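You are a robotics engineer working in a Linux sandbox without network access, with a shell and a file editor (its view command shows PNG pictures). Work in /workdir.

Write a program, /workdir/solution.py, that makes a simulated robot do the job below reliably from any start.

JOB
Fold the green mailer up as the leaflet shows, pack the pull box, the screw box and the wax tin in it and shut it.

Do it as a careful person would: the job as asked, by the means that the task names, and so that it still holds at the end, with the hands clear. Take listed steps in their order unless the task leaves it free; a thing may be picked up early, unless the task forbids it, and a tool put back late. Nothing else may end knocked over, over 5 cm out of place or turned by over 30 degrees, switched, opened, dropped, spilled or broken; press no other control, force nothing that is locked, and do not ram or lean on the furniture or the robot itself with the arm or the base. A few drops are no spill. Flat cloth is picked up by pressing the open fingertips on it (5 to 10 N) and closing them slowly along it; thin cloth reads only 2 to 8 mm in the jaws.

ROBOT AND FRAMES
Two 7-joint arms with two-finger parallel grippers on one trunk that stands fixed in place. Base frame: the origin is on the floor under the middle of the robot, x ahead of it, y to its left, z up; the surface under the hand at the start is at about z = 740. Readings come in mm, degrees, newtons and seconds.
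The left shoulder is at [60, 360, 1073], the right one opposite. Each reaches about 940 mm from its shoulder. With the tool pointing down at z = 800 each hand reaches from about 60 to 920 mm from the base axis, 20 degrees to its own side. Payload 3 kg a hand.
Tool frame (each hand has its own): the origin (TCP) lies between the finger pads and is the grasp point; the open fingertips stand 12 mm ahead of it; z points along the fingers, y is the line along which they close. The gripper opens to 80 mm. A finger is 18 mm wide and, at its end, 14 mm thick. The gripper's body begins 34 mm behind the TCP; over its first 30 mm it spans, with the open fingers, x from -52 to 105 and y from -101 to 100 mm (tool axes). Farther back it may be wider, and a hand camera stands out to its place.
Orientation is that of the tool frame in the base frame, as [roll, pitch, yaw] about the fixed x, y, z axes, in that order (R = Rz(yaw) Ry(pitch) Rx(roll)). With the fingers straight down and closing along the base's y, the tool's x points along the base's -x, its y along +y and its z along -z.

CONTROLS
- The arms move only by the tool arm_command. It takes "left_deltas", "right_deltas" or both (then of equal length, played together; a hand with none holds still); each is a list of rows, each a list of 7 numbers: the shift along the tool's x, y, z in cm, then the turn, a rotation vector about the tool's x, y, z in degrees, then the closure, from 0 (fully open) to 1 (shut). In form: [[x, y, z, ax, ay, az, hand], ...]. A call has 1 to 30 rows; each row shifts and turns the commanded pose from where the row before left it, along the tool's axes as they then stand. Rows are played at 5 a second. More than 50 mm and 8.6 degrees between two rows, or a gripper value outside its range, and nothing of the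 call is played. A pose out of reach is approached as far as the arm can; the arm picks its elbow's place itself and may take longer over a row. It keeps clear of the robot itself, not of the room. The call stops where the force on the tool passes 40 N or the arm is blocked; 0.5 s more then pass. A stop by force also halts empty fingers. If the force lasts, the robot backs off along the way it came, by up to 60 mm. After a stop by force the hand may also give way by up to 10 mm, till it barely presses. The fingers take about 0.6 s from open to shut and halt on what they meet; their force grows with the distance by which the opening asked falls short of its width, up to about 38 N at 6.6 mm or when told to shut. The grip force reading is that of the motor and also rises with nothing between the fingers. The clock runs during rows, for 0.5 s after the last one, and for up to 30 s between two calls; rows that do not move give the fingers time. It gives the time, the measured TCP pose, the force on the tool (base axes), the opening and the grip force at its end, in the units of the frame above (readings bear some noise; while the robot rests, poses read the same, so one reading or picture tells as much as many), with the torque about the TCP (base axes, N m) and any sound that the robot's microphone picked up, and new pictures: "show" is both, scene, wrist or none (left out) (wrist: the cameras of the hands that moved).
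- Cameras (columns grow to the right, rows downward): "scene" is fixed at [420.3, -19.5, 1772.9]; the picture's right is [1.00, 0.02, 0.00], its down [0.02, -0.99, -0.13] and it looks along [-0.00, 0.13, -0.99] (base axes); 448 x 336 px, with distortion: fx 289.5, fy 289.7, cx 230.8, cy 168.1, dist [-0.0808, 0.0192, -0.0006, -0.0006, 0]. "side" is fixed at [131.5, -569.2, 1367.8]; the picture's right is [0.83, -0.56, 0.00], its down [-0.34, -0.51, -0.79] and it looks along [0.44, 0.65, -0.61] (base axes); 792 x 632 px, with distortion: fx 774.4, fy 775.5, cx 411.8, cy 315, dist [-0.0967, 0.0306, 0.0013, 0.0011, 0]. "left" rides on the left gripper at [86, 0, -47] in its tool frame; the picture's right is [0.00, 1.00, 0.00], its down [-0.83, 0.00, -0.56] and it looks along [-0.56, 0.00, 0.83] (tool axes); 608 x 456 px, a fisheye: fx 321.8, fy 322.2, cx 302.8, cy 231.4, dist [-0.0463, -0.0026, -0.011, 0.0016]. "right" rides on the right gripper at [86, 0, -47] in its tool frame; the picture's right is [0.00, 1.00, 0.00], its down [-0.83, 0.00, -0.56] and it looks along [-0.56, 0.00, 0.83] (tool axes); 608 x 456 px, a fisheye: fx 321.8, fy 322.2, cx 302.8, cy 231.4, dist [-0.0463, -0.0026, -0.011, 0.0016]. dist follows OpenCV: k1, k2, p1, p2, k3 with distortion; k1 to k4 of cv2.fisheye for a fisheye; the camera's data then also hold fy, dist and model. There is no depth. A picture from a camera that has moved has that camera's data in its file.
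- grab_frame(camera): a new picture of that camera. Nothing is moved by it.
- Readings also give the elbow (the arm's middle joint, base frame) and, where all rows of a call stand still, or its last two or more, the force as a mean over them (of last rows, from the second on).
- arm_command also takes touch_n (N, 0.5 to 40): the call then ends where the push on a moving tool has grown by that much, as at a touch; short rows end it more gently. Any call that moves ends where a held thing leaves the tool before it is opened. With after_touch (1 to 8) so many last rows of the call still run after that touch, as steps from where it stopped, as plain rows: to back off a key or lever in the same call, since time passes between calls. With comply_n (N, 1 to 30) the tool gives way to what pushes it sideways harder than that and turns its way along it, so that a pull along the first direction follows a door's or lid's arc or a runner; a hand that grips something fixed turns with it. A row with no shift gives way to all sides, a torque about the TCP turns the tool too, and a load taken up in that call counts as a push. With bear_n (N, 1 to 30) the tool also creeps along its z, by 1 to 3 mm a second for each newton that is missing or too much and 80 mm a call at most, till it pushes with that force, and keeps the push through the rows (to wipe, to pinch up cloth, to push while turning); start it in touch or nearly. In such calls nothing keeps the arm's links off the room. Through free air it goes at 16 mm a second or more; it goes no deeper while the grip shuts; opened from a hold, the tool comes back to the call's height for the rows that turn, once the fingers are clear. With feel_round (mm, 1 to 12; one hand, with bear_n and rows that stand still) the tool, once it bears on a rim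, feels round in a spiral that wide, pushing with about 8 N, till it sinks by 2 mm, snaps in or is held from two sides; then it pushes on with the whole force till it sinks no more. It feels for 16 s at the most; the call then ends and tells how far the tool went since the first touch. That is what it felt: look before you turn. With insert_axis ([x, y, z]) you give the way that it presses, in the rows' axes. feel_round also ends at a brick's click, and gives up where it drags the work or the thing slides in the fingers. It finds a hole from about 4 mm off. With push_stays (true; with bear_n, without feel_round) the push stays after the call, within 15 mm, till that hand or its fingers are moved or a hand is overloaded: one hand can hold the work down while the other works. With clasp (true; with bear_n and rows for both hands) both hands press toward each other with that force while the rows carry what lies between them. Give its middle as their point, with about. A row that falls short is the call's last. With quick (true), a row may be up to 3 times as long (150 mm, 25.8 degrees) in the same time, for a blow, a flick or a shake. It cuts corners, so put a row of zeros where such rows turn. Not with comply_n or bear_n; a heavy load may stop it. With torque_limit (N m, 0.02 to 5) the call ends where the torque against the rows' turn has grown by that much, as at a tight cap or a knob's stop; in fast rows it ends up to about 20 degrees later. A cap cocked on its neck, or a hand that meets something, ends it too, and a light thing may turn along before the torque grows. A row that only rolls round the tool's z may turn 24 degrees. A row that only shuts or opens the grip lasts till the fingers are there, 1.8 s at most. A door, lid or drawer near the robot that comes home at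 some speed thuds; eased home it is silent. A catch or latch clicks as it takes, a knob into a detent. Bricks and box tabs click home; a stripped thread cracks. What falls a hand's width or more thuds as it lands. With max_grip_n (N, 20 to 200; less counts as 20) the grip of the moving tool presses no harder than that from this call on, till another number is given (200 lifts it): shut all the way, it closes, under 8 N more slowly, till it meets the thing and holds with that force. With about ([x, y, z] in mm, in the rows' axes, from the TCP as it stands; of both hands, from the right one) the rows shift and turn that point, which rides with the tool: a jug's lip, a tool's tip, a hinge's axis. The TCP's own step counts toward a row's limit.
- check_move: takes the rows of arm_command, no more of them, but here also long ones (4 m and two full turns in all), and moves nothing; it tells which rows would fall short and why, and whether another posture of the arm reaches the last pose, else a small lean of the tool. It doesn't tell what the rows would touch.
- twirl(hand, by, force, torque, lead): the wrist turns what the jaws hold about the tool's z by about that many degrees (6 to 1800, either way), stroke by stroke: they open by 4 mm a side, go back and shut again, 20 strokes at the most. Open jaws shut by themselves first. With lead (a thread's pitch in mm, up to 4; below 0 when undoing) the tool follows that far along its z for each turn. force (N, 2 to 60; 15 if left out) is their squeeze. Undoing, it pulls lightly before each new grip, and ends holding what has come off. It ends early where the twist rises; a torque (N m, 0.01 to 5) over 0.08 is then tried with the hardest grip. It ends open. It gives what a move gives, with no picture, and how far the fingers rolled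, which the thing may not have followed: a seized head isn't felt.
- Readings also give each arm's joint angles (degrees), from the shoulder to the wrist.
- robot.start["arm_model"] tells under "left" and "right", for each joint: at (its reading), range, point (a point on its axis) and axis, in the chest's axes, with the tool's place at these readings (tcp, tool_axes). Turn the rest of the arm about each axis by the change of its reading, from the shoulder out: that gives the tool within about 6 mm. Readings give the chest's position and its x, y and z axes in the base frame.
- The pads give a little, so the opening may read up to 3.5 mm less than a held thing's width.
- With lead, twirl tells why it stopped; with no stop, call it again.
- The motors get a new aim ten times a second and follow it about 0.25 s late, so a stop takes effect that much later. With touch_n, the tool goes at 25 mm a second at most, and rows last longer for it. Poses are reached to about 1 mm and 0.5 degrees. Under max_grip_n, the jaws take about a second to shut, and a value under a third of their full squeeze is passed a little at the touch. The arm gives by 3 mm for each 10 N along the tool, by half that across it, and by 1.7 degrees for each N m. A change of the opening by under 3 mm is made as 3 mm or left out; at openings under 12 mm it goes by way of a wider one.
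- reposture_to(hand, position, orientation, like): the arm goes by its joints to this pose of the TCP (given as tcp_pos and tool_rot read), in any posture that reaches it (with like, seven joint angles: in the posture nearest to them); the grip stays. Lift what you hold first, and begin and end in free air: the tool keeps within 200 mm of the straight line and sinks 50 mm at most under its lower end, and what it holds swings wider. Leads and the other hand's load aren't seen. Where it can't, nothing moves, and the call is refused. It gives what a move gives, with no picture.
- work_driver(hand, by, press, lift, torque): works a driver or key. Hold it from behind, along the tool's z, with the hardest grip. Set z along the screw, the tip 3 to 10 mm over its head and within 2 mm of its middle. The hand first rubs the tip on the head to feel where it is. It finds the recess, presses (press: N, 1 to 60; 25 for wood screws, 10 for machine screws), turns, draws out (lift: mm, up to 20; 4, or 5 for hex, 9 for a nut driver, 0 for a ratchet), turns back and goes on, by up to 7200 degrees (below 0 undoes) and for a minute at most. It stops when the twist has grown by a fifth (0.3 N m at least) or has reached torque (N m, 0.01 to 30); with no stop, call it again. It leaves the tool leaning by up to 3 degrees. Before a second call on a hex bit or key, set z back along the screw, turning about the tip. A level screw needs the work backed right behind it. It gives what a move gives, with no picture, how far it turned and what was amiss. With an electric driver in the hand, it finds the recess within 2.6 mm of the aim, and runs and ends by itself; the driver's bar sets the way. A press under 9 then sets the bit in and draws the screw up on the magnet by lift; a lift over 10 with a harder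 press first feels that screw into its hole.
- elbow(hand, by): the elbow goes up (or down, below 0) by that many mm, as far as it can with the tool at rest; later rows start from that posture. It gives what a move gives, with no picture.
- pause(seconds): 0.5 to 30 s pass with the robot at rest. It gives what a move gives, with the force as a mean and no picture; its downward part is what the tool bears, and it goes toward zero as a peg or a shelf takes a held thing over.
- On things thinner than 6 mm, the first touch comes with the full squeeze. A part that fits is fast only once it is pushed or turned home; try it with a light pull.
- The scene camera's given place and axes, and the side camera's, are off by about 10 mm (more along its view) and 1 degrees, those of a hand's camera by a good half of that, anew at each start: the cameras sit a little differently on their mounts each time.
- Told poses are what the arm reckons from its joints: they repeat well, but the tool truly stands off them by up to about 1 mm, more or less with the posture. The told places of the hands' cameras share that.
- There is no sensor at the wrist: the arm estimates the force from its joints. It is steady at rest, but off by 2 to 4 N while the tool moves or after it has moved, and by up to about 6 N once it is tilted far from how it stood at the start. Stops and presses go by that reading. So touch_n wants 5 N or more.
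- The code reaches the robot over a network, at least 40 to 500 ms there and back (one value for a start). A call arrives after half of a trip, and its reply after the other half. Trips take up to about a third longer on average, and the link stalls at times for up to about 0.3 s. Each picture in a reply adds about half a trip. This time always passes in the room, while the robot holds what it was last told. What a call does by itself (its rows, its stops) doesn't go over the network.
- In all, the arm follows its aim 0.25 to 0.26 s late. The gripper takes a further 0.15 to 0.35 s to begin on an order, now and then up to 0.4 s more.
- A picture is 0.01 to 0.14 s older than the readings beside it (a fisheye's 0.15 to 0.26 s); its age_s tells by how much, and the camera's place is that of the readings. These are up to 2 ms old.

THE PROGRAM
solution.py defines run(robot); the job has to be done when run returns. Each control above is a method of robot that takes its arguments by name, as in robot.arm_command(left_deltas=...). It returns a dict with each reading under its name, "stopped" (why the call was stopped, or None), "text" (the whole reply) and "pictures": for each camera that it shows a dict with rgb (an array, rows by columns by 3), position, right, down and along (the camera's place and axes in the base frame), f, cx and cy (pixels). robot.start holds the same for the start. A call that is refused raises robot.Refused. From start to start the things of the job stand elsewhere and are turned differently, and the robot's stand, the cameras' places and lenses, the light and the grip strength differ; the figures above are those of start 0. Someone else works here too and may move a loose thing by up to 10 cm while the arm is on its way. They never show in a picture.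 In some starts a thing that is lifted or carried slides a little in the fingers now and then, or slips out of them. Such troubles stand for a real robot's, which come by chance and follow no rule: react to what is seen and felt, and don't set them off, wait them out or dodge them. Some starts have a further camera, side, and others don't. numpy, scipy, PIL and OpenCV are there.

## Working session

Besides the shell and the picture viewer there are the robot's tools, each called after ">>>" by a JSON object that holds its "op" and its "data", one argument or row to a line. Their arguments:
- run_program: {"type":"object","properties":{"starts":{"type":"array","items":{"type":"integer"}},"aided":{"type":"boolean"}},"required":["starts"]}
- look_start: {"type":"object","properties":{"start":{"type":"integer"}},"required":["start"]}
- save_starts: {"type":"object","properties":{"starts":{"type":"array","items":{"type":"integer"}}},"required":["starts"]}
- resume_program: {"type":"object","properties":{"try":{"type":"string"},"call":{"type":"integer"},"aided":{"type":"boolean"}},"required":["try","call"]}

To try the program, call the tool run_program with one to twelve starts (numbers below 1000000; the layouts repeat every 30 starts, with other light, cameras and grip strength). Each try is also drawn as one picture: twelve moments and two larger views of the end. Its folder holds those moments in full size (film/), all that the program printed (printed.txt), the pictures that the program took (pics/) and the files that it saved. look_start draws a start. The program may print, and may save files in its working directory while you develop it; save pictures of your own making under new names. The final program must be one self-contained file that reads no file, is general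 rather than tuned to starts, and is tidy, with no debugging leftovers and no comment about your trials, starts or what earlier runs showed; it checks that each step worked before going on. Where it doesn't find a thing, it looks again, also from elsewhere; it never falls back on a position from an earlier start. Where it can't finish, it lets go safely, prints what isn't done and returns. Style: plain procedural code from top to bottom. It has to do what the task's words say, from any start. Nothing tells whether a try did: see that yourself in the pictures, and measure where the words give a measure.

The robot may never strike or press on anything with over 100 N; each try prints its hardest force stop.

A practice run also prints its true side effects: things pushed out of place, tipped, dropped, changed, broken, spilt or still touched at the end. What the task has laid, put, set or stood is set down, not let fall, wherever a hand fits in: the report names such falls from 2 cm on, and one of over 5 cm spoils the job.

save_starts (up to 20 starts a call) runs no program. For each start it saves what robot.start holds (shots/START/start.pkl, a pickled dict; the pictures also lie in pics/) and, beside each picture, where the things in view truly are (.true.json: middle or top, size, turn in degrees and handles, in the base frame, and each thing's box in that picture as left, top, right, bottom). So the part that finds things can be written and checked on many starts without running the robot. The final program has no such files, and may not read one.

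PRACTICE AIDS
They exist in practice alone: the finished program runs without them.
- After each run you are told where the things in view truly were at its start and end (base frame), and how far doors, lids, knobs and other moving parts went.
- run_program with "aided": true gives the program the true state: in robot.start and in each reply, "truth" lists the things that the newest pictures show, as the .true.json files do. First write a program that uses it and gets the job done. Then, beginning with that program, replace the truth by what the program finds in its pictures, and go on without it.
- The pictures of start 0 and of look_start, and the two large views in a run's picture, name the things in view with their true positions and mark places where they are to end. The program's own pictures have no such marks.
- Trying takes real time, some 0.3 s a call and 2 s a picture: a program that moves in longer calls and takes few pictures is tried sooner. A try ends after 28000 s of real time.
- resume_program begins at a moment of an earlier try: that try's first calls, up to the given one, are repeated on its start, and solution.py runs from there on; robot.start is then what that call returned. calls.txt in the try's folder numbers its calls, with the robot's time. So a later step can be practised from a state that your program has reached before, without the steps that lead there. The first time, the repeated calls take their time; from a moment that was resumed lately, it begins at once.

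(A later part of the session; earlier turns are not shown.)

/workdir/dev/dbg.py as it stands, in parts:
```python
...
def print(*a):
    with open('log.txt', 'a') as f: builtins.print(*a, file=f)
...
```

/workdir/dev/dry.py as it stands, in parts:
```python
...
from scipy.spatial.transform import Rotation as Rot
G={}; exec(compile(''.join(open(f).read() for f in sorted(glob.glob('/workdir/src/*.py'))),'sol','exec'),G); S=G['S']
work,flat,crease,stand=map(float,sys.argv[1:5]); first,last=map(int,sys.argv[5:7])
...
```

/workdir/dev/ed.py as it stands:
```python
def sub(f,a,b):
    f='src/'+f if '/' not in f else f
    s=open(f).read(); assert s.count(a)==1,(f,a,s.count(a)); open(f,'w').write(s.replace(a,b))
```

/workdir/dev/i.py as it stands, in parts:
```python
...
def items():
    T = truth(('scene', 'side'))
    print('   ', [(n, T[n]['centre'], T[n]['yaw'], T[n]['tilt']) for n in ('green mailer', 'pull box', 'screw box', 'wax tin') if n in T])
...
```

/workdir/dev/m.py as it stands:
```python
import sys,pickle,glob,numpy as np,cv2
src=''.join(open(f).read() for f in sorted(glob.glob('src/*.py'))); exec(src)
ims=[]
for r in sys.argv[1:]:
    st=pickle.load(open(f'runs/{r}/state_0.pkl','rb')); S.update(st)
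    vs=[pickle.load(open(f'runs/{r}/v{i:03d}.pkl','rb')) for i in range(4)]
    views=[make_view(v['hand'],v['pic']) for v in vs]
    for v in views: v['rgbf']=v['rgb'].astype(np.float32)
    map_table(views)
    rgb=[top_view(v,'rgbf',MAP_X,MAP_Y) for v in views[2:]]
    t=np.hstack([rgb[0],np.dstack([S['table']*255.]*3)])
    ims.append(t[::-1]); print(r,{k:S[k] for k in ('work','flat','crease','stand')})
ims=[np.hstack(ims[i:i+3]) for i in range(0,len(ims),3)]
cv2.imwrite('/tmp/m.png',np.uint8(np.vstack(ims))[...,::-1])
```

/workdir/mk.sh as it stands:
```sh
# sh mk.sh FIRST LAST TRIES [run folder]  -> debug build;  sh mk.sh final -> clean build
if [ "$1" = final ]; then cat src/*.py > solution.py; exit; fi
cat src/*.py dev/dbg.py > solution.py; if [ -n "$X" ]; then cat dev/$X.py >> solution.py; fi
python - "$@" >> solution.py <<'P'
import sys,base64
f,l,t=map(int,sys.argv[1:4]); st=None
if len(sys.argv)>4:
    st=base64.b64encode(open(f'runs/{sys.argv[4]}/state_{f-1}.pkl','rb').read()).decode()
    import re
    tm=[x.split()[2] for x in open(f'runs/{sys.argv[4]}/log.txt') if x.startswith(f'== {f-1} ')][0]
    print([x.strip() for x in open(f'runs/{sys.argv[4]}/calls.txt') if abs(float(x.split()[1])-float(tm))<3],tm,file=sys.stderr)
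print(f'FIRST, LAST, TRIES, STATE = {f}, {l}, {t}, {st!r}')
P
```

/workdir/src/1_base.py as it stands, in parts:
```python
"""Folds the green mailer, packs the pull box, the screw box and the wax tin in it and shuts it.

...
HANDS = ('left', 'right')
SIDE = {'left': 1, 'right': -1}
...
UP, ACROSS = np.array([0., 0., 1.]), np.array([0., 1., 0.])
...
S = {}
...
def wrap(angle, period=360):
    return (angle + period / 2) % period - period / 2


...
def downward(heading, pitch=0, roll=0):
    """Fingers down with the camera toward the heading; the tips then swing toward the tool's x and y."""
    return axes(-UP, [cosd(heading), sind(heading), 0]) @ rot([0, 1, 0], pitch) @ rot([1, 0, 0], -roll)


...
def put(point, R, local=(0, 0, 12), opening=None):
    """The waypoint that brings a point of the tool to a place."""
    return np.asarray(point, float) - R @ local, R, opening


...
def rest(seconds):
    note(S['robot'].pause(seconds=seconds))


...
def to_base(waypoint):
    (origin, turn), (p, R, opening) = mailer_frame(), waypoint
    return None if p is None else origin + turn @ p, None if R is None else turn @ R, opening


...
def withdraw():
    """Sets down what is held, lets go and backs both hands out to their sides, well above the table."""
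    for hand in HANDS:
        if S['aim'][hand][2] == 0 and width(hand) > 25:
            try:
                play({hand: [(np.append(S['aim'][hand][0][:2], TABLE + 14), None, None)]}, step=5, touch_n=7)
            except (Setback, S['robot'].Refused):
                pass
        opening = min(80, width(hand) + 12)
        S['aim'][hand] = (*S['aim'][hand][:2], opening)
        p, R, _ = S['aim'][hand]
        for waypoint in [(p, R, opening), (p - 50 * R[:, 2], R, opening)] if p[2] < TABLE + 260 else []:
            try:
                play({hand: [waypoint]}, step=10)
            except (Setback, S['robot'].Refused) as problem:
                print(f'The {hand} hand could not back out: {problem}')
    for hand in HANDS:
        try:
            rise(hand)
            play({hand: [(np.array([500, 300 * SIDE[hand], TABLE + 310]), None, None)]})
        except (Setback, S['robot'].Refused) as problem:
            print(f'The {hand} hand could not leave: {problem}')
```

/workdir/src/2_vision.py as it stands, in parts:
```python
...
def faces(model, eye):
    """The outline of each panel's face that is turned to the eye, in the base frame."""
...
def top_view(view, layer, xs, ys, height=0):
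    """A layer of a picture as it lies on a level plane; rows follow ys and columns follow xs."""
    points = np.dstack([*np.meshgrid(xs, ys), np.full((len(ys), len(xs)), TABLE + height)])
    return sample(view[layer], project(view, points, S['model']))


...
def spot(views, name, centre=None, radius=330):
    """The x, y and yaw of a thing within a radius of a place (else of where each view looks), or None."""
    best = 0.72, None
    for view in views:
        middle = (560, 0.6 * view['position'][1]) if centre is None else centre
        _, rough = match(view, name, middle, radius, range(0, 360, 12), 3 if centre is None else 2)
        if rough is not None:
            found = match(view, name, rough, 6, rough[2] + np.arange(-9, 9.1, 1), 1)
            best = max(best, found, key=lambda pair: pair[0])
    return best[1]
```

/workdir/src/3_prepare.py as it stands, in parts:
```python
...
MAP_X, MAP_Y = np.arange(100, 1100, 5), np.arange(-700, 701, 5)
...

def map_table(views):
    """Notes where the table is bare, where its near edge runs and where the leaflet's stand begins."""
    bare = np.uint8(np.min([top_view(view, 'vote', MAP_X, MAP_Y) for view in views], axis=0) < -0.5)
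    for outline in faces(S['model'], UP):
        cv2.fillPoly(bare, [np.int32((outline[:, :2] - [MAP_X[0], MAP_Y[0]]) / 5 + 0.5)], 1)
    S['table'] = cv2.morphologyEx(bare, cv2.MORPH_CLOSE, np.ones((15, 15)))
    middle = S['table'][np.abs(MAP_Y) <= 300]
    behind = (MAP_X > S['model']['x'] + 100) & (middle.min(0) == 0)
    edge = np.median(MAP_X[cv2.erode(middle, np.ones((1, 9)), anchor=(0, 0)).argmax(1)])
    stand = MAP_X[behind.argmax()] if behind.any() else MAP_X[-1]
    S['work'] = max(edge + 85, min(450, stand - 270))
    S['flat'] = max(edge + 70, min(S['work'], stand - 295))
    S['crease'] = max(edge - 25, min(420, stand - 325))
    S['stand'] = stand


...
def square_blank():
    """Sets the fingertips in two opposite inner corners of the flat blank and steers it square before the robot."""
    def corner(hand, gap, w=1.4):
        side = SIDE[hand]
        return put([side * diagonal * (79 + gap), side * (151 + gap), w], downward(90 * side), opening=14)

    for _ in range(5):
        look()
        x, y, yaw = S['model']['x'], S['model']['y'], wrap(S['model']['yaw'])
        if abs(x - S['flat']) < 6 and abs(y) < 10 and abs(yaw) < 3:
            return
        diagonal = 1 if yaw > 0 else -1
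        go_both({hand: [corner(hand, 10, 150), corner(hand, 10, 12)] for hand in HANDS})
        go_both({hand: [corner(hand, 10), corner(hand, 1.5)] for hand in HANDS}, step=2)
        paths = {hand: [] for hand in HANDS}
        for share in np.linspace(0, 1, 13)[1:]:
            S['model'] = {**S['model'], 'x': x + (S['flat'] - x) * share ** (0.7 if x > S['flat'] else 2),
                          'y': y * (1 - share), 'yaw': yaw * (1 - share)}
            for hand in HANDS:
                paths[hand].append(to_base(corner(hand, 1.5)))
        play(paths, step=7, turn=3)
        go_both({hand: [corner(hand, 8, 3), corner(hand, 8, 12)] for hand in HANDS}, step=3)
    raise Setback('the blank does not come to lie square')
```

```bash
cd /workdir && cat > /tmp/e.py <<'P'
import sys; sys.path.insert(0,'dev')
from ed import sub
sub('2_vision.py','best = 0.72, None','best = 0.58, None')
sub('1_base.py','''well above the table."""
    for hand in HANDS:
        if S''','''well above the table."""
    rest(1)
    for hand in HANDS:
        if S''')
sub('3_prepare.py','''def map_table(views):
    """Notes where the table is bare, where its near edge runs and where the leaflet's stand begins."""
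''','''def near_edge(views):
    """The x of the table's edge: the last step from dark to light before the blank that runs all the way across."""
    light = np.ma.masked_equal(np.vstack([top_view(view, 'tone', MAP_X, np.arange(-400, 401, 10))[..., 0] for view in views]), 0)
    steps = np.ma.median(light[:, 3:] - light[:, :-3], axis=0).filled(0)
    found = MAP_X[:-3][(steps > 0.25) & (MAP_X[:-3] < S['model']['x'] - 60)]
    return found.max() if len(found) else np.vstack(faces(S['model'], UP))[:, 0].min()


def map_table(views):
    """Notes where the table is bare, and where the mailer has room between its edge and the leaflet's stand."""
    edge = near_edge(views)
''')
sub('3_prepare.py','''np.ones((15, 15)))
''','''np.ones((15, 15))) * (MAP_X > edge)
''')
sub('3_prepare.py','''    edge = np.median(MAP_X[cv2.erode(middle, np.ones((1, 9)), anchor=(0, 0)).argmax(1)])
''','')
sub('3_prepare.py','''    def corner(hand, gap, w=1.4):
        side = SIDE[hand]
        return put([side * diagonal * (79 + gap), side * (151 + gap), w], downward(90 * side), opening=14)
''','''    def corner(hand, gap, w=1.4):
        side = SIDE[hand]
        return put([side * diagonal * (79 + gap), side * (151 + gap), w], downward(90 * side), opening=14)

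    def strain(diagonal):
        places = {side: to_base(([side * diagonal * 89, side * 161, 0], None, None))[0][:2] for side in SIDE.values()}
        return max(abs(np.linalg.norm(place - (60, 360 * side)) - 530) for side, place in places.items())
''')
sub('3_prepare.py','diagonal = 1 if yaw > 0 else -1','diagonal = min((1, -1), key=strain)')
P
python /tmp/e.py && python dev/m.py 061_start14 061_start5 061_start3 061_start26 061_start15 061_start22 060_start28 059_start1 059_start7 && python - <<'P'
import pickle,glob,numpy as np,json
src=''.join(open(f).read() for f in sorted(glob.glob('/workdir/src/*.py'))); exec(src)
for d in sorted(glob.glob('/workdir/shots/*'),key=lambda d:int(d.split('/')[-1])):
    T={}
    for f in glob.glob(d+'/pics/*.true.json'):
        j=json.load(open(f)); j=j if isinstance(j,list) else j.get('things',j)
        for t in j: T[t['name']]=t
    m=T.get('green mailer')
    if not m: print(d,'?'); continue
    S['model']=dict(x=m['centre'][0],y=m['centre'][1],yaw=wrap(m['yaw']+90))
    o=[]
    for dg in (1,-1):
        P={s:to_base(([s*dg*89,s*161,0],None,None))[0][:2] for s in (1,-1)}
        o.append([round(np.linalg.norm(p-(60,360*s))) for s,p in P.items()])
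    b=min(o,key=lambda x:max(abs(k-530) for k in x))
    print(d.split('/')[-1],[round(v) for v in S['model'].values()],b,(1,-1)[o.index(b)],end=' | ')
P
```

```text
061_start14 {'work': np.int64(495), 'flat': np.int64(495), 'crease': 420, 'stand': np.int64(925)}
061_start5 {'work': np.int64(500), 'flat': np.int64(500), 'crease': 420, 'stand': np.int64(890)}
061_start3 {'work': 450, 'flat': np.int64(425), 'crease': np.int64(395), 'stand': np.int64(720)}
061_start26 {'work': 450, 'flat': np.int64(430), 'crease': np.int64(400), 'stand': np.int64(725)}
061_start15 {'work': 450, 'flat': np.int64(440), 'crease': np.int64(410), 'stand': np.int64(735)}
061_start22 {'work': 450, 'flat': np.int64(440), 'crease': np.int64(410), 'stand': np.int64(735)}
060_start28 {'work': 450, 'flat': 450, 'crease': 420, 'stand': np.int64(815)}
059_start1 {'work': 450, 'flat': 450, 'crease': 420, 'stand': np.int64(805)}
059_start7 {'work': 450, 'flat': 450, 'crease': 420, 'stand': np.int64(750)}
0 [371, 56, -14] [468, 337] 1 | 1 [431, 91, 30] [377, 460] 1 | 2 [380, 88, -5] [439, 367] 1 | 3 [380, 25, 27] [360, 373] 1 | 4 [406, 10, 22] [404, 374] 1 | 5 [530, 63, -1] [578, 461] 1 | 6 [381, 13, 28] [363, 370] 1 | 7 [447, 100, 12] [449, 438] 1 | 8 [382, -23, -37] [402, 334] -1 | 9 [381, 79, -28] [508, 377] 1 | 10 [401, 71, 17] [394, 393] 1 | 11 [469, -113, -15] [469, 458] -1 | 12 [399, 92, 4] [429, 387] 1 | 13 [383, -53, -30] [399, 342] -1 | 14 [614, -21, 37] [564, 601] 1 | 15 [433, 64, -91] [659, 558] 1 | 16 [370, 44, 20] [364, 359] 1 | 17 [420, 69, -25] [541, 384] 1 | 18 [487, -60, -30] [491, 439] -1 | 19 [399, 36, 28] [370, 397] 1 | 20 [454, 64, 2] [495, 405] 1 | 21 [453, 147, 32] [384, 517] 1 | 22 [372, -127, 8] [395, 431] -1 | 23 [401, 143, -34] [522, 455] 1 | 24 [440, 9, -36] [436, 403] -1 | 25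 [421, -119, 33] [440, 546] -1 | 26 [382, -146, -35] [470, 304] -1 | 27 [489, 20, 7] [526, 417] 1 | 28 [512, 138, 30] [450, 553] 1 | 29 [427, -127, 13] [427, 499] -1 | 
```

```bash
cd /workdir && cat > /tmp/e.py <<'P'
import sys; sys.path.insert(0,'dev')
from ed import sub
sub('3_prepare.py','''        places = {side: to_base(([side * diagonal * 89, side * 161, 0], None, None))[0][:2] for side in SIDE.values()}
        return max(abs(np.linalg.norm(place - (60, 360 * side)) - 530) for side, place in places.items())
''','''        """How far the arms would have to stretch, fold up or cross for this pair of corners."""
        left, right = (to_base(([side * diagonal * 89, side * 161, 0], None, None))[0][:2] for side in (1, -1))
        reaches = np.linalg.norm([left - (60, 360), right - (60, -360)], axis=1)
        return np.abs(reaches - 530).max() - 0.3 * (left[1] - right[1])
''')
P
python /tmp/e.py && sh mk.sh 0 14 3
```

```text
(no output)
```

>>> {"op": "run_program", "data": {
  "starts": [5,14,22,8,9,21,23,25],
  "aided": true
}}

```text
start 5: the program ran to its end; ended at 1629 s after 679 calls; force stops 0; side effects: none; picture: runs/062_start5/film.png
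truly, at the start (base frame, mm): green mailer middle [530.0, 63.0, 741.0], turned -91.0 degrees; pull box middle [690.0, 393.0, 753.0], turned 155.0 degrees; green mailer inside top [534.0, 63.0, 743.0], turned -91.0 degrees; screw box middle [587.0, -278.0, 748.0], turned -101.0 degrees; wax tin middle [677.0, -294.0, 749.0], turned -102.0 degrees; green mailer right inner wall middle [527.0, -125.0, 741.0], turned to 0.0 degrees (shut 90.0, open 0.0); green mailer left back ear middle [617.0, 177.0, 741.0], turned to 0.0 degrees (shut 90.0, open 0.0); green mailer right wall top middle [528.0, -93.0, 741.0], turned to 0.0 degrees (shut 90.0, open 0.0); green mailer left inner wall middle [534.0, 251.0, 741.0], turned to 0.0 degrees (shut 90.0, open 0.0); green mailer left lid wing middle [704.0, 164.0, 741.0], turned to 0.0 degrees (shut 90.0, open 0.0); green mailer left wall top middle [533.0, 219.0, 741.0], turned to 0.0 degrees (shut 90.0, open 0.0); green mailer left outer wall middle [533.0, 186.0, 741.0], turned to -0.0 degrees (shut 90.0, open 0.0); green mailer right back ear middle [613.0, -53.0, 741.0], turned to 0.0 degrees (shut 90.0, open 0.0); green mailer right outer wall middle [528.0, -60.0, 741.0], turned to -0.0 degrees (shut 90.0, open 0.0); green mailer right lid wing middle [700.0, -43.0, 741.0], turned to 0.0 degrees (shut 90.0, open 0.0); green mailer back wall middle [617.0, 62.0, 741.0], turned to -0.0 degrees (shut 90.0, open 0.0)
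truly, at the end (base frame, mm): green mailer middle [539.0, 4.0, 741.0], turned -88.0 degrees; pull box middle [570.0, 6.0, 756.0], turned 92.0 degrees; green mailer inside top [543.0, 4.0, 743.0], turned -88.0 degrees; screw box middle [526.0, 30.0, 751.0], turned -89.0 degrees; wax tin middle [520.0, -26.0, 752.0], turned -130.0 degrees; green mailer tuck flap middle [691.0, 9.0, 881.0], turned to 60.2 degrees (shut 90.0, open 0.0); green mailer right lid wing middle [637.0, -75.0, 847.0], turned to 88.3 degrees (shut 90.0, open 0.0); green mailer lid middle [644.0, 8.0, 828.0], turned to -59.8 degrees (shut 90.0, open 0.0); green mailer left lid wing middle [631.0, 90.0, 847.0], turned to 88.5 degrees (shut 90.0, open 0.0); green mailer back wall middle [596.0, 6.0, 771.0], turned to 89.5 degrees (shut 90.0, open 0.0); green mailer right wall top middle [542.0, -86.0, 800.0], turned to 92.6 degrees (shut 90.0, open 0.0); green mailer right back ear middle [574.0, -85.0, 770.0], turned to 89.5 degrees (shut 90.0, open 0.0); green mailer right inner wall middle [542.0, -82.0, 771.0], turned to 86.7 degrees (shut 90.0, open 0.0); green mailer right outer wall middle [542.0, -89.0, 771.0], turned to 89.5 degrees (shut 90.0, open 0.0); green mailer left wall top middle [536.0, 94.0, 800.0], turned to 93.6 degrees (shut 90.0, open 0.0); green mailer left back ear middle [568.0, 95.0, 770.0], turned to 89.5 degrees (shut 90.0, open 0.0)
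truly, parts that move: green mailer right inner wall turns from 90 (shut) to 0 (open) degrees: 0 at the start, -0.2 to 109.8 on the way, 86.7 at the end; green mailer left back ear turns from 90 (shut) to 0 (open) degrees: 0 at the start, -0.4 to 121.7 on the way, 89.5 at the end; green mailer right wall top turns from 90 (shut) to 0 (open) degrees: 0 at the start, -0.4 to 98 on the way, 92.6 at the end; green mailer left inner wall turns from 90 (shut) to 0 (open) degrees: 0 at the start, 0 to 110.2 on the way, 85.7 at the end; green mailer left lid wing turns from 90 (shut) to 0 (open) degrees: 0 at the start, 0 to 148.7 on the way, 88.5 at the end; green mailer left wall top turns from 90 (shut) to 0 (open) degrees: 0 at the start, 0 to 98 on the way, 93.6 at the end; green mailer left outer wall turns from 90 (shut) to 0 (open) degrees: -0 at the start, -0 to 90 on the way, 89.5 at the end; green mailer right back ear turns from 90 (shut) to 0 (open) degrees: 0 at the start, -1.4 to 145.7 on the way, 89.5 at the end
Could not raise the front wall: out of reach
Could not shut the lid: out of reach
Could not shut the lid: out of reach
Could not shut the lid: out of reach

start 14: the program ran to its end; ended at 327 s after 197 calls; force stops 0; side effects: none; picture: runs/062_start14/film.png
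truly, at the start (base frame, mm): green mailer middle [614.0, -21.0, 741.0], turned -53.0 degrees; pull box middle [714.0, 364.0, 753.0], turned -85.0 degrees; green mailer inside top [617.0, -19.0, 743.0], turned -53.0 degrees; screw box middle [625.0, -254.0, 748.0], turned -103.0 degrees; wax tin middle [741.0, -304.0, 749.0], turned -94.0 degrees; green mailer right front ear middle [615.0, -164.0, 741.0], turned to -0.0 degrees (shut 90.0, open 0.0); green mailer right inner wall middle [727.0, -171.0, 741.0], turned to 0.0 degrees (shut 90.0, open 0.0); green mailer right wall top middle [708.0, -146.0, 741.0], turned to 0.0 degrees (shut 90.0, open 0.0); green mailer right outer wall middle [688.0, -119.0, 741.0], turned to -0.0 degrees (shut 90.0, open 0.0); green mailer left inner wall middle [500.0, 129.0, 741.0], turned to 0.0 degrees (shut 90.0, open 0.0); green mailer left wall top middle [520.0, 103.0, 741.0], turned to 0.0 degrees (shut 90.0, open 0.0); green mailer left back ear middle [612.0, 121.0, 741.0], turned to 0.0 degrees (shut 90.0, open 0.0); green mailer left outer wall middle [540.0, 77.0, 741.0], turned to -0.0 degrees (shut 90.0, open 0.0); green mailer front wall middle [545.0, -73.0, 741.0], turned to 0.0 degrees (shut 90.0, open 0.0); green mailer left lid wing middle [688.0, 165.0, 741.0], turned to 0.0 degrees (shut 90.0, open 0.0); green mailer right back ear middle [751.0, -62.0, 741.0], turned to 0.0 degrees (shut 90.0, open 0.0)
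truly, at the end (base frame, mm): green mailer middle [499.0, 0.0, 742.0], turned -89.0 degrees; pull box middle [679.0, 440.0, 753.0], turned 0.0 degrees; green mailer inside top [503.0, 0.0, 743.0], turned -89.0 degrees; screw box middle [562.0, -440.0, 748.0], turned -90.0 degrees; wax tin middle [681.0, -440.0, 749.0], turned -94.0 degrees; green mailer right inner wall middle [501.0, -188.0, 743.0], turned to -0.0 degrees (shut 90.0, open 0.0); green mailer left inner wall middle [496.0, 188.0, 742.0], turned to -0.0 degrees (shut 90.0, open 0.0); green mailer right wall top middle [501.0, -156.0, 742.0], turned to -0.0 degrees (shut 90.0, open 0.0); green mailer left wall top middle [496.0, 156.0, 742.0], turned to 0.0 degrees (shut 90.0, open 0.0); green mailer right outer wall middle [500.0, -123.0, 742.0], turned to 0.8 degrees (shut 90.0, open 0.0); green mailer left outer wall middle [497.0, 123.0, 742.0], turned to -0.0 degrees (shut 90.0, open 0.0); green mailer left back ear middle [581.0, 116.0, 749.0], turned to -0.3 degrees (shut 90.0, open 0.0); green mailer right back ear middle [584.0, -114.0, 749.0], turned to 0.1 degrees (shut 90.0, open 0.0); green mailer right front ear middle [416.0, -116.0, 742.0], turned to 0.6 degrees (shut 90.0, open 0.0); green mailer left front ear middle [412.0, 114.0, 742.0], turned to 0.0 degrees (shut 90.0, open 0.0); green mailer left lid wing middle [665.0, 106.0, 771.0], turned to 0.1 degrees (shut 90.0, open 0.0)
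truly, parts that move: green mailer right front ear turns from 90 (shut) to 0 (open) degrees: -0 at the start, -0 to 0.6 on the way, 0.6 at the end; green mailer right inner wall turns from 90 (shut) to 0 (open) degrees: 0 at the start, 0 to 0 on the way, -0 at the end; green mailer right wall top turns from 90 (shut) to 0 (open) degrees: 0 at the start, 0 to 0 on the way, -0 at the end; green mailer right outer wall turns from 90 (shut) to 0 (open) degrees: -0 at the start, -0 to 1.9 on the way, 0.8 at the end; green mailer left inner wall turns from 90 (shut) to 0 (open) degrees: 0 at the start, 0 to 0 on the way, -0 at the end; green mailer left wall top turns from 90 (shut) to 0 (open) degrees: 0 at the start, 0 to 0 on the way, 0 at the end; green mailer left back ear turns from 90 (shut) to 0 (open) degrees: 0 at the start, -0.3 to 0.1 on the way, -0.3 at the end; green mailer left outer wall turns from 90 (shut) to 0 (open) degrees: -0 at the start, -0 to 1.2 on the way, -0 at the end
Could not raise the back wall: the mailer does not look as it should
Could not raise the back wall: the mailer does not look as it should
Could not raise the back wall: the mailer does not look as it should

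start 22: the program ran to its end; ended at 1155 s after 476 calls; force stops 0; side effects: none; picture: runs/062_start22/film.png
truly, at the start (base frame, mm): green mailer middle [372.0, -127.0, 741.0], turned -82.0 degrees; pull box middle [573.0, 185.0, 753.0], turned 116.0 degrees; green mailer inside top [376.0, -127.0, 743.0], turned -82.0 degrees; screw box middle [465.0, -359.0, 748.0], turned -121.0 degrees; wax tin middle [590.0, -409.0, 749.0], turned -86.0 degrees; green mailer right inner wall middle [397.0, -314.0, 741.0], turned to 0.0 degrees (shut 90.0, open 0.0); mailer leaflet middle [864.0, -18.0, 873.0], turned -108.0 degrees; green mailer right wall top middle [393.0, -282.0, 741.0], turned to 0.0 degrees (shut 90.0, open 0.0); green mailer tuck flap middle [621.0, -95.0, 741.0], turned to -0.0 degrees (shut 90.0, open 0.0); green mailer right outer wall middle [388.0, -249.0, 741.0], turned to -0.0 degrees (shut 90.0, open 0.0); green mailer left lid wing middle [529.0, -2.0, 741.0], turned to 0.0 degrees (shut 90.0, open 0.0); green mailer right back ear middle [471.0, -230.0, 741.0], turned to 0.0 degrees (shut 90.0, open 0.0); green mailer lid middle [541.0, -105.0, 741.0], turned to -0.0 degrees (shut 90.0, open 0.0); green mailer right front ear middle [303.0, -252.0, 741.0], turned to -0.0 degrees (shut 90.0, open 0.0); green mailer right lid wing middle [556.0, -208.0, 741.0], turned to 0.0 degrees (shut 90.0, open 0.0); green mailer left back ear middle [441.0, -3.0, 741.0], turned to 0.0 degrees (shut 90.0, open 0.0)
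truly, at the end (base frame, mm): green mailer middle [469.0, 1.0, 741.0], turned -90.0 degrees; pull box middle [499.0, 0.0, 756.0], turned 90.0 degrees; green mailer inside top [473.0, 1.0, 743.0], turned -90.0 degrees; screw box middle [455.0, 29.0, 751.0], turned -90.0 degrees; wax tin middle [448.0, -31.0, 752.0], turned -115.0 degrees; green mailer right wall top middle [470.0, -90.0, 800.0], turned to 92.6 degrees (shut 90.0, open 0.0); green mailer left wall top middle [469.0, 91.0, 800.0], turned to 91.7 degrees (shut 90.0, open 0.0); green mailer right outer wall middle [470.0, -93.0, 771.0], turned to 89.5 degrees (shut 90.0, open 0.0); green mailer left outer wall middle [469.0, 94.0, 771.0], turned to 89.5 degrees (shut 90.0, open 0.0); green mailer right lid wing middle [470.0, -82.0, 776.0], turned to 89.0 degrees (shut 90.0, open 0.0); green mailer right inner wall middle [470.0, -86.0, 771.0], turned to 86.7 degrees (shut 90.0, open 0.0); green mailer right front ear middle [438.0, -90.0, 770.0], turned to 89.5 degrees (shut 90.0, open 0.0); green mailer left lid wing middle [470.0, 83.0, 777.0], turned to 89.0 degrees (shut 90.0, open 0.0); green mailer right back ear middle [501.0, -90.0, 769.0], turned to 89.5 degrees (shut 90.0, open 0.0); green mailer left inner wall middle [469.0, 87.0, 771.0], turned to 87.6 degrees (shut 90.0, open 0.0); green mailer left back ear middle [500.0, 91.0, 769.0], turned to 89.5 degrees (shut 90.0, open 0.0)
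truly, parts that move: green mailer right inner wall turns from 90 (shut) to 0 (open) degrees: 0 at the start, 0 to 109 on the way, 86.7 at the end; green mailer right wall top turns from 90 (shut) to 0 (open) degrees: 0 at the start, 0 to 98.4 on the way, 92.6 at the end; green mailer tuck flap turns from 90 (shut) to 0 (open) degrees: -0 at the start, -0 to 108.9 on the way, 88.1 at the end; green mailer right outer wall turns from 90 (shut) to 0 (open) degrees: -0 at the start, -2.1 to 90.4 on the way, 89.5 at the end; green mailer left lid wing turns from 90 (shut) to 0 (open) degrees: 0 at the start, 0 to 148.3 on the way, 89 at the end; green mailer right back ear turns from 90 (shut) to 0 (open) degrees: 0 at the start, -0.5 to 147.2 on the way, 89.5 at the end; green mailer lid turns from 90 (shut) to 0 (open) degrees: -0 at the start, -108.2 to 91.4 on the way, 91.4 at the end; green mailer right front ear turns from 90 (shut) to 0 (open) degrees: -0 at the start, -46.7 to 145.5 on the way, 89.5 at the end
ok

start 8: the program ran to its end; ended at 1111 s after 502 calls; force stops 0; side effects: none; picture: runs/062_start8/film.png
truly, at the start (base frame, mm): green mailer middle [382.0, -23.0, 741.0], turned -127.0 degrees; pull box middle [504.0, 282.0, 753.0], turned -158.0 degrees; green mailer inside top [385.0, -25.0, 743.0], turned -127.0 degrees; screw box middle [437.0, -303.0, 748.0], turned -70.0 degrees; wax tin middle [553.0, -327.0, 749.0], turned -75.0 degrees; green mailer left inner wall middle [494.0, 128.0, 741.0], turned to 0.0 degrees (shut 90.0, open 0.0); green mailer right lid wing middle [458.0, -208.0, 741.0], turned to 0.0 degrees (shut 90.0, open 0.0); green mailer left wall top middle [475.0, 102.0, 741.0], turned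 to 0.0 degrees (shut 90.0, open 0.0); green mailer left back ear middle [518.0, 19.0, 741.0], turned to 0.0 degrees (shut 90.0, open 0.0); green mailer left outer wall middle [455.0, 76.0, 741.0], turned to -0.0 degrees (shut 90.0, open 0.0); green mailer right back ear middle [382.0, -165.0, 741.0], turned to 0.0 degrees (shut 90.0, open 0.0); green mailer left lid wing middle [581.0, -42.0, 741.0], turned to 0.0 degrees (shut 90.0, open 0.0); green mailer lid middle [519.0, -124.0, 741.0], turned to -0.0 degrees (shut 90.0, open 0.0); green mailer tuck flap middle [584.0, -172.0, 741.0], turned to -0.0 degrees (shut 90.0, open 0.0); green mailer back wall middle [451.0, -74.0, 741.0], turned to -0.0 degrees (shut 90.0, open 0.0); mailer leaflet middle [833.0, -72.0, 873.0], turned -92.0 degrees
truly, at the end (base frame, mm): green mailer middle [476.0, -1.0, 741.0], turned -90.0 degrees; pull box middle [506.0, -1.0, 756.0], turned 90.0 degrees; green mailer inside top [480.0, -1.0, 743.0], turned -90.0 degrees; screw box middle [464.0, 26.0, 751.0], turned -90.0 degrees; wax tin middle [455.0, -32.0, 752.0], turned -105.0 degrees; green mailer left wall top middle [476.0, 89.0, 800.0], turned to 93.5 degrees (shut 90.0, open 0.0); green mailer right wall top middle [477.0, -91.0, 800.0], turned to 92.8 degrees (shut 90.0, open 0.0); green mailer left outer wall middle [476.0, 92.0, 771.0], turned to 89.5 degrees (shut 90.0, open 0.0); green mailer right outer wall middle [477.0, -95.0, 771.0], turned to 89.5 degrees (shut 90.0, open 0.0); green mailer left lid wing middle [476.0, 81.0, 777.0], turned to 89.0 degrees (shut 90.0, open 0.0); green mailer left inner wall middle [476.0, 85.0, 771.0], turned to 85.8 degrees (shut 90.0, open 0.0); green mailer right lid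 wing middle [477.0, -84.0, 776.0], turned to 89.0 degrees (shut 90.0, open 0.0); green mailer left back ear middle [507.0, 89.0, 769.0], turned to 89.5 degrees (shut 90.0, open 0.0); green mailer left front ear middle [444.0, 89.0, 770.0], turned to 89.5 degrees (shut 90.0, open 0.0); green mailer right inner wall middle [477.0, -88.0, 771.0], turned to 86.5 degrees (shut 90.0, open 0.0); green mailer right front ear middle [445.0, -91.0, 770.0], turned to 89.5 degrees (shut 90.0, open 0.0)
truly, parts that move: green mailer left inner wall turns from 90 (shut) to 0 (open) degrees: 0 at the start, 0 to 108 on the way, 85.8 at the end; green mailer right lid wing turns from 90 (shut) to 0 (open) degrees: 0 at the start, 0 to 149.4 on the way, 89 at the end; green mailer left wall top turns from 90 (shut) to 0 (open) degrees: 0 at the start, 0 to 98.1 on the way, 93.5 at the end; green mailer left back ear turns from 90 (shut) to 0 (open) degrees: 0 at the start, 0 to 137.4 on the way, 89.5 at the end; green mailer left outer wall turns from 90 (shut) to 0 (open) degrees: -0 at the start, -0 to 90.4 on the way, 89.5 at the end; green mailer right back ear turns from 90 (shut) to 0 (open) degrees: 0 at the start, -0.6 to 147.4 on the way, 89.5 at the end; green mailer left lid wing turns from 90 (shut) to 0 (open) degrees: 0 at the start, 0 to 148 on the way, 89 at the end; green mailer lid turns from 90 (shut) to 0 (open) degrees: -0 at the start, -107.2 to 91.4 on the way, 91.4 at the end
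Could not pack the wax tin: the fingers missed the wax tin
ok

start 9: the program ran to its end; ended at 1268 s after 481 calls; force stops 0; side effects: none; picture: runs/062_start9/film.png
truly, at the start (base frame, mm): green mailer middle [381.0, 79.0, 741.0], turned -118.0 degrees; pull box middle [496.0, 419.0, 753.0], turned -63.0 degrees; green mailer inside top [385.0, 77.0, 743.0], turned -118.0 degrees; screw box middle [425.0, -209.0, 748.0], turned -102.0 degrees; wax tin middle [503.0, -251.0, 749.0], turned -99.0 degrees; green mailer left inner wall middle [470.0, 245.0, 741.0], turned to 0.0 degrees (shut 90.0, open 0.0); green mailer left back ear middle [510.0, 141.0, 741.0], turned to 0.0 degrees (shut 90.0, open 0.0); green mailer left wall top middle [454.0, 217.0, 741.0], turned to 0.0 degrees (shut 90.0, open 0.0); green mailer left lid wing middle [581.0, 90.0, 741.0], turned to 0.0 degrees (shut 90.0, open 0.0); green mailer left outer wall middle [439.0, 188.0, 741.0], turned to -0.0 degrees (shut 90.0, open 0.0); green mailer left front ear middle [360.0, 220.0, 741.0], turned to -0.0 degrees (shut 90.0, open 0.0); green mailer back wall middle [458.0, 39.0, 741.0], turned to -0.0 degrees (shut 90.0, open 0.0); green mailer lid middle [532.0, -1.0, 741.0], turned to -0.0 degrees (shut 90.0, open 0.0); green mailer right lid wing middle [484.0, -93.0, 741.0], turned to 0.0 degrees (shut 90.0, open 0.0); green mailer tuck flap middle [603.0, -39.0, 741.0], turned to -0.0 degrees (shut 90.0, open 0.0); mailer leaflet middle [820.0, -5.0, 873.0], turned -93.0 degrees
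truly, at the end (base frame, mm): green mailer middle [465.0, -3.0, 741.0], turned -88.0 degrees; pull box middle [495.0, -1.0, 756.0], turned -88.0 degrees; green mailer inside top [469.0, -2.0, 743.0], turned -88.0 degrees; screw box middle [450.0, 25.0, 751.0], turned -88.0 degrees; wax tin middle [495.0, -31.0, 779.0], turned -126.0 degrees; green mailer right wall top middle [468.0, -93.0, 800.0], turned to 93.4 degrees (shut 90.0, open 0.0); green mailer left wall top middle [461.0, 88.0, 800.0], turned to 91.6 degrees (shut 90.0, open 0.0); green mailer right outer wall middle [468.0, -96.0, 771.0], turned to 89.5 degrees (shut 90.0, open 0.0); green mailer right front ear middle [436.0, -94.0, 770.0], turned to 89.5 degrees (shut 90.0, open 0.0); green mailer left outer wall middle [461.0, 91.0, 771.0], turned to 89.5 degrees (shut 90.0, open 0.0); green mailer right lid wing middle [468.0, -85.0, 776.0], turned to 89.0 degrees (shut 90.0, open 0.0); green mailer right inner wall middle [468.0, -89.0, 771.0], turned to 85.9 degrees (shut 90.0, open 0.0); green mailer right back ear middle [499.0, -91.0, 769.0], turned to 89.5 degrees (shut 90.0, open 0.0); green mailer left back ear middle [492.0, 89.0, 769.0], turned to 89.5 degrees (shut 90.0, open 0.0); green mailer left lid wing middle [462.0, 80.0, 777.0], turned to 89.0 degrees (shut 90.0, open 0.0); green mailer left inner wall middle [461.0, 84.0, 771.0], turned to 87.7 degrees (shut 90.0, open 0.0)
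truly, parts that move: green mailer left inner wall turns from 90 (shut) to 0 (open) degrees: 0 at the start, -0.3 to 99.7 on the way, 87.7 at the end; green mailer left back ear turns from 90 (shut) to 0 (open) degrees: 0 at the start, -0.2 to 135.5 on the way, 89.5 at the end; green mailer left wall top turns from 90 (shut) to 0 (open) degrees: 0 at the start, 0 to 98.5 on the way, 91.6 at the end; green mailer left lid wing turns from 90 (shut) to 0 (open) degrees: 0 at the start, 0 to 147.6 on the way, 89 at the end; green mailer left outer wall turns from 90 (shut) to 0 (open) degrees: -0 at the start, -1 to 90.4 on the way, 89.5 at the end; green mailer left front ear turns from 90 (shut) to 0 (open) degrees: -0 at the start, -43.8 to 147 on the way, 89.5 at the end; green mailer back wall turns from 90 (shut) to 0 (open) degrees: -0 at the start, -0 to 137.7 on the way, 91.1 at the end; green mailer lid turns from 90 (shut) to 0 (open) degrees: -0 at the start, -109 to 91.3 on the way, 91.3 at the end
Could not pack the screw box: stopped in row 6 (right hand): the force on the tool changed by as much as was asked; the commanded pose now lies on the row's line, as far along as the tool got
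ok

start 21: the program ran to its end; ended at 1121 s after 483 calls; force stops 0; side effects: none; picture: runs/062_start21/film.png
truly, at the start (base frame, mm): green mailer middle [453.0, 147.0, 741.0], turned -58.0 degrees; pull box middle [617.0, 445.0, 753.0], turned -144.0 degrees; green mailer inside top [457.0, 149.0, 743.0], turned -58.0 degrees; screw box middle [492.0, -188.0, 748.0], turned -61.0 degrees; wax tin middle [616.0, -192.0, 749.0], turned -64.0 degrees; green mailer left back ear middle [464.0, 289.0, 741.0], turned to 0.0 degrees (shut 90.0, open 0.0); green mailer right inner wall middle [553.0, -13.0, 741.0], turned to 0.0 degrees (shut 90.0, open 0.0); green mailer left lid wing middle [543.0, 325.0, 741.0], turned to 0.0 degrees (shut 90.0, open 0.0); green mailer back wall middle [526.0, 192.0, 741.0], turned to -0.0 degrees (shut 90.0, open 0.0); green mailer left outer wall middle [388.0, 251.0, 741.0], turned to -0.0 degrees (shut 90.0, open 0.0); green mailer lid middle [598.0, 237.0, 741.0], turned to -0.0 degrees (shut 90.0, open 0.0); green mailer left wall top middle [371.0, 279.0, 741.0], turned to 0.0 degrees (shut 90.0, open 0.0); green mailer right wall top middle [536.0, 15.0, 741.0], turned to 0.0 degrees (shut 90.0, open 0.0); green mailer left inner wall middle [353.0, 306.0, 741.0], turned to 0.0 degrees (shut 90.0, open 0.0); green mailer right outer wall middle [519.0, 42.0, 741.0], turned to -0.0 degrees (shut 90.0, open 0.0); green mailer tuck flap middle [666.0, 280.0, 741.0], turned to -0.0 degrees (shut 90.0, open 0.0)
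truly, at the end (base frame, mm): green mailer middle [468.0, 0.0, 741.0], turned -86.0 degrees; pull box middle [498.0, 1.0, 756.0], turned 93.0 degrees; green mailer inside top [472.0, 0.0, 743.0], turned -86.0 degrees; screw box middle [454.0, 25.0, 751.0], turned -87.0 degrees; wax tin middle [451.0, -34.0, 752.0], turned -90.0 degrees; green mailer right wall top middle [473.0, -91.0, 800.0], turned to 93.3 degrees (shut 90.0, open 0.0); green mailer left wall top middle [462.0, 90.0, 800.0], turned to 91.2 degrees (shut 90.0, open 0.0); green mailer right outer wall middle [474.0, -94.0, 771.0], turned to 89.5 degrees (shut 90.0, open 0.0); green mailer right front ear middle [442.0, -92.0, 770.0], turned to 89.5 degrees (shut 90.0, open 0.0); green mailer left outer wall middle [462.0, 93.0, 771.0], turned to 89.5 degrees (shut 90.0, open 0.0); green mailer right lid wing middle [474.0, -83.0, 776.0], turned to 89.0 degrees (shut 90.0, open 0.0); green mailer right inner wall middle [473.0, -87.0, 771.0], turned to 86.0 degrees (shut 90.0, open 0.0); green mailer left back ear middle [493.0, 91.0, 769.0], turned to 89.5 degrees (shut 90.0, open 0.0); green mailer right back ear middle [504.0, -88.0, 769.0], turned to 89.5 degrees (shut 90.0, open 0.0); green mailer left lid wing middle [463.0, 82.0, 777.0], turned to 89.0 degrees (shut 90.0, open 0.0); green mailer left inner wall middle [462.0, 86.0, 771.0], turned to 88.1 degrees (shut 90.0, open 0.0)
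truly, parts that move: green mailer left back ear turns from 90 (shut) to 0 (open) degrees: 0 at the start, 0 to 135.9 on the way, 89.5 at the end; green mailer right inner wall turns from 90 (shut) to 0 (open) degrees: 0 at the start, -0.3 to 99.4 on the way, 86 at the end; green mailer left lid wing turns from 90 (shut) to 0 (open) degrees: 0 at the start, 0 to 147.9 on the way, 89 at the end; green mailer back wall turns from 90 (shut) to 0 (open) degrees: -0 at the start, -0 to 137.6 on the way, 91.1 at the end; green mailer left outer wall turns from 90 (shut) to 0 (open) degrees: -0 at the start, -0 to 90.5 on the way, 89.5 at the end; green mailer lid turns from 90 (shut) to 0 (open) degrees: -0 at the start, -108.8 to 91.4 on the way, 91.4 at the end; green mailer left wall top turns from 90 (shut) to 0 (open) degrees: 0 at the start, 0 to 98 on the way, 91.2 at the end; green mailer right wall top turns from 90 (shut) to 0 (open) degrees: 0 at the start, -0.6 to 98.3 on the way, 93.3 at the end
Could not pack the pull box: stopped in row 6 (left hand): the force on the tool changed by as much as was asked; the commanded pose now lies on the row's line, as far along as the tool got
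ok

start 23: the program ran to its end; ended at 1106 s after 460 calls; force stops 0; side effects: none; picture: runs/062_start23/film.png
truly, at the start (base frame, mm): green mailer middle [401.0, 143.0, 741.0], turned -124.0 degrees; pull box middle [463.0, 473.0, 753.0], turned 74.0 degrees; green mailer inside top [405.0, 141.0, 743.0], turned -124.0 degrees; screw box middle [408.0, -155.0, 748.0], turned -56.0 degrees; wax tin middle [493.0, -192.0, 749.0], turned -94.0 degrees; green mailer left front ear middle [396.0, 286.0, 741.0], turned to -0.0 degrees (shut 90.0, open 0.0); green mailer left inner wall middle [508.0, 299.0, 741.0], turned to 0.0 degrees (shut 90.0, open 0.0); green mailer left wall top middle [489.0, 272.0, 741.0], turned to 0.0 degrees (shut 90.0, open 0.0); green mailer left outer wall middle [471.0, 245.0, 741.0], turned to -0.0 degrees (shut 90.0, open 0.0); green mailer left back ear middle [536.0, 190.0, 741.0], turned to 0.0 degrees (shut 90.0, open 0.0); green mailer front wall middle [331.0, 192.0, 741.0], turned to 0.0 degrees (shut 90.0, open 0.0); green mailer tuck flap middle [609.0, 1.0, 741.0], turned to -0.0 degrees (shut 90.0, open 0.0); green mailer right lid wing middle [484.0, -39.0, 741.0], turned to 0.0 degrees (shut 90.0, open 0.0); green mailer back wall middle [472.0, 95.0, 741.0], turned to -0.0 degrees (shut 90.0, open 0.0); green mailer lid middle [542.0, 47.0, 741.0], turned to -0.0 degrees (shut 90.0, open 0.0); green mailer left lid wing middle [601.0, 132.0, 741.0], turned to 0.0 degrees (shut 90.0, open 0.0)
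truly, at the end (base frame, mm): green mailer middle [461.0, -5.0, 741.0], turned -88.0 degrees; pull box middle [491.0, -3.0, 756.0], turned 92.0 degrees; green mailer inside top [465.0, -5.0, 743.0], turned -88.0 degrees; screw box middle [447.0, 22.0, 751.0], turned -88.0 degrees; wax tin middle [443.0, -38.0, 752.0], turned -122.0 degrees; green mailer right wall top middle [464.0, -95.0, 800.0], turned to 93.0 degrees (shut 90.0, open 0.0); green mailer left wall top middle [458.0, 85.0, 800.0], turned to 91.6 degrees (shut 90.0, open 0.0); green mailer right outer wall middle [464.0, -98.0, 771.0], turned to 89.5 degrees (shut 90.0, open 0.0); green mailer left outer wall middle [458.0, 89.0, 771.0], turned to 89.5 degrees (shut 90.0, open 0.0); green mailer right lid wing middle [464.0, -87.0, 776.0], turned to 89.0 degrees (shut 90.0, open 0.0); green mailer right inner wall middle [464.0, -91.0, 771.0], turned to 86.3 degrees (shut 90.0, open 0.0); green mailer right back ear middle [495.0, -94.0, 769.0], turned to 89.5 degrees (shut 90.0, open 0.0); green mailer left back ear middle [489.0, 86.0, 769.0], turned to 89.5 degrees (shut 90.0, open 0.0); green mailer left lid wing middle [459.0, 77.0, 777.0], turned to 89.0 degrees (shut 90.0, open 0.0); green mailer left inner wall middle [458.0, 81.0, 771.0], turned to 87.7 degrees (shut 90.0, open 0.0); green mailer left front ear middle [426.0, 84.0, 770.0], turned to 89.5 degrees (shut 90.0, open 0.0)
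truly, parts that move: green mailer left front ear turns from 90 (shut) to 0 (open) degrees: -0 at the start, -45.1 to 146.4 on the way, 89.5 at the end; green mailer left inner wall turns from 90 (shut) to 0 (open) degrees: 0 at the start, -0.8 to 100.3 on the way, 87.7 at the end; green mailer left wall top turns from 90 (shut) to 0 (open) degrees: 0 at the start, -0.7 to 98 on the way, 91.6 at the end; green mailer left outer wall turns from 90 (shut) to 0 (open) degrees: -0 at the start, -0.9 to 90.5 on the way, 89.5 at the end; green mailer left back ear turns from 90 (shut) to 0 (open) degrees: 0 at the start, -0.2 to 136.1 on the way, 89.5 at the end; green mailer front wall turns from 90 (shut) to 0 (open) degrees: 0 at the start, -8.2 to 151 on the way, 89.3 at the end; green mailer tuck flap turns from 90 (shut) to 0 (open) degrees: -0 at the start, -0.3 to 109.1 on the way, 88.2 at the end; green mailer right lid wing turns from 90 (shut) to 0 (open) degrees: 0 at the start, 0 to 148 on the way, 89 at the end
ok

start 25: the program ran to its end; ended at 1448 s after 686 calls; force stops 1, the hardest at 40 N; side effects: none; picture: runs/062_start25/film.png
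truly, at the start (base frame, mm): green mailer middle [421.0, -119.0, 741.0], turned -57.0 degrees; pull box middle [504.0, 175.0, 753.0], turned -177.0 degrees; green mailer inside top [425.0, -117.0, 743.0], turned -57.0 degrees; screw box middle [429.0, -419.0, 748.0], turned -97.0 degrees; wax tin middle [496.0, -374.0, 749.0], turned -107.0 degrees; green mailer left lid wing middle [510.0, 61.0, 741.0], turned to 0.0 degrees (shut 90.0, open 0.0); green mailer lid middle [565.0, -27.0, 741.0], turned to -0.0 degrees (shut 90.0, open 0.0); green mailer back wall middle [494.0, -72.0, 741.0], turned to -0.0 degrees (shut 90.0, open 0.0); green mailer tuck flap middle [633.0, 17.0, 741.0], turned to -0.0 degrees (shut 90.0, open 0.0); green mailer left back ear middle [431.0, 24.0, 741.0], turned to 0.0 degrees (shut 90.0, open 0.0); green mailer right lid wing middle [622.0, -114.0, 741.0], turned to 0.0 degrees (shut 90.0, open 0.0); green mailer left outer wall middle [355.0, -15.0, 741.0], turned to -0.0 degrees (shut 90.0, open 0.0); green mailer right back ear middle [555.0, -170.0, 741.0], turned to 0.0 degrees (shut 90.0, open 0.0); green mailer left wall top middle [337.0, 12.0, 741.0], turned to 0.0 degrees (shut 90.0, open 0.0); green mailer left inner wall middle [320.0, 39.0, 741.0], turned to 0.0 degrees (shut 90.0, open 0.0); mailer leaflet middle [851.0, -13.0, 873.0], turned -102.0 degrees
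truly, at the end (base frame, mm): green mailer middle [464.0, -4.0, 741.0], turned -92.0 degrees; pull box middle [494.0, -5.0, 756.0], turned 88.0 degrees; green mailer inside top [468.0, -4.0, 743.0], turned -92.0 degrees; screw box middle [453.0, 23.0, 751.0], turned -93.0 degrees; wax tin middle [443.0, -35.0, 752.0], turned -138.0 degrees; green mailer left wall top middle [467.0, 86.0, 800.0], turned to 90.7 degrees (shut 90.0, open 0.0); green mailer right wall top middle [461.0, -94.0, 800.0], turned to 92.7 degrees (shut 90.0, open 0.0); green mailer left outer wall middle [468.0, 89.0, 771.0], turned to 89.5 degrees (shut 90.0, open 0.0); green mailer right outer wall middle [461.0, -98.0, 771.0], turned to 89.5 degrees (shut 90.0, open 0.0); green mailer right back ear middle [492.0, -95.0, 769.0], turned to 89.5 degrees (shut 90.0, open 0.0); green mailer left front ear middle [436.0, 87.0, 770.0], turned to 89.5 degrees (shut 90.0, open 0.0); green mailer right lid wing middle [462.0, -87.0, 776.0], turned to 89.0 degrees (shut 90.0, open 0.0); green mailer left lid wing middle [468.0, 78.0, 777.0], turned to 89.0 degrees (shut 90.0, open 0.0); green mailer left inner wall middle [467.0, 82.0, 771.0], turned to 88.6 degrees (shut 90.0, open 0.0); green mailer right inner wall middle [461.0, -90.0, 771.0], turned to 86.6 degrees (shut 90.0, open 0.0); green mailer left back ear middle [498.0, 85.0, 769.0], turned to 89.5 degrees (shut 90.0, open 0.0)
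truly, parts that move: green mailer left lid wing turns from 90 (shut) to 0 (open) degrees: 0 at the start, 0 to 148.7 on the way, 89 at the end; green mailer lid turns from 90 (shut) to 0 (open) degrees: -0 at the start, -108 to 91.4 on the way, 91.4 at the end; green mailer back wall turns from 90 (shut) to 0 (open) degrees: -0 at the start, -0 to 137.2 on the way, 91 at the end; green mailer tuck flap turns from 90 (shut) to 0 (open) degrees: -0 at the start, -0 to 108.8 on the way, 88.1 at the end; green mailer left back ear turns from 90 (shut) to 0 (open) degrees: 0 at the start, -0.1 to 137.1 on the way, 89.5 at the end; green mailer right lid wing turns from 90 (shut) to 0 (open) degrees: 0 at the start, 0 to 147.4 on the way, 89 at the end; green mailer left outer wall turns from 90 (shut) to 0 (open) degrees: -0 at the start, -0 to 90.5 on the way, 89.5 at the end; green mailer right back ear turns from 90 (shut) to 0 (open) degrees: 0 at the start, -0.4 to 147.5 on the way, 89.5 at the end
Could not clear the space round it: the fingers missed the pull box
Could not clear the space round it: stopped in row 4 (left hand): the held thing left the tool; the commanded pose is now the measured one
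Could not raise the back wall: stopped in row 15 (right hand): the force on the tool passed its limit at 40 N (the readings are from after the stop) (hand on the other arm); the commanded pose is now the measured one
Could not pack the pull box: stopped in row 5 (left hand): the held thing left the tool; the commanded pose is now the measured one
Could not pack the pull box: stopped in row 6 (left hand): the held thing left the tool; the commanded pose is now the measured one
ok
```

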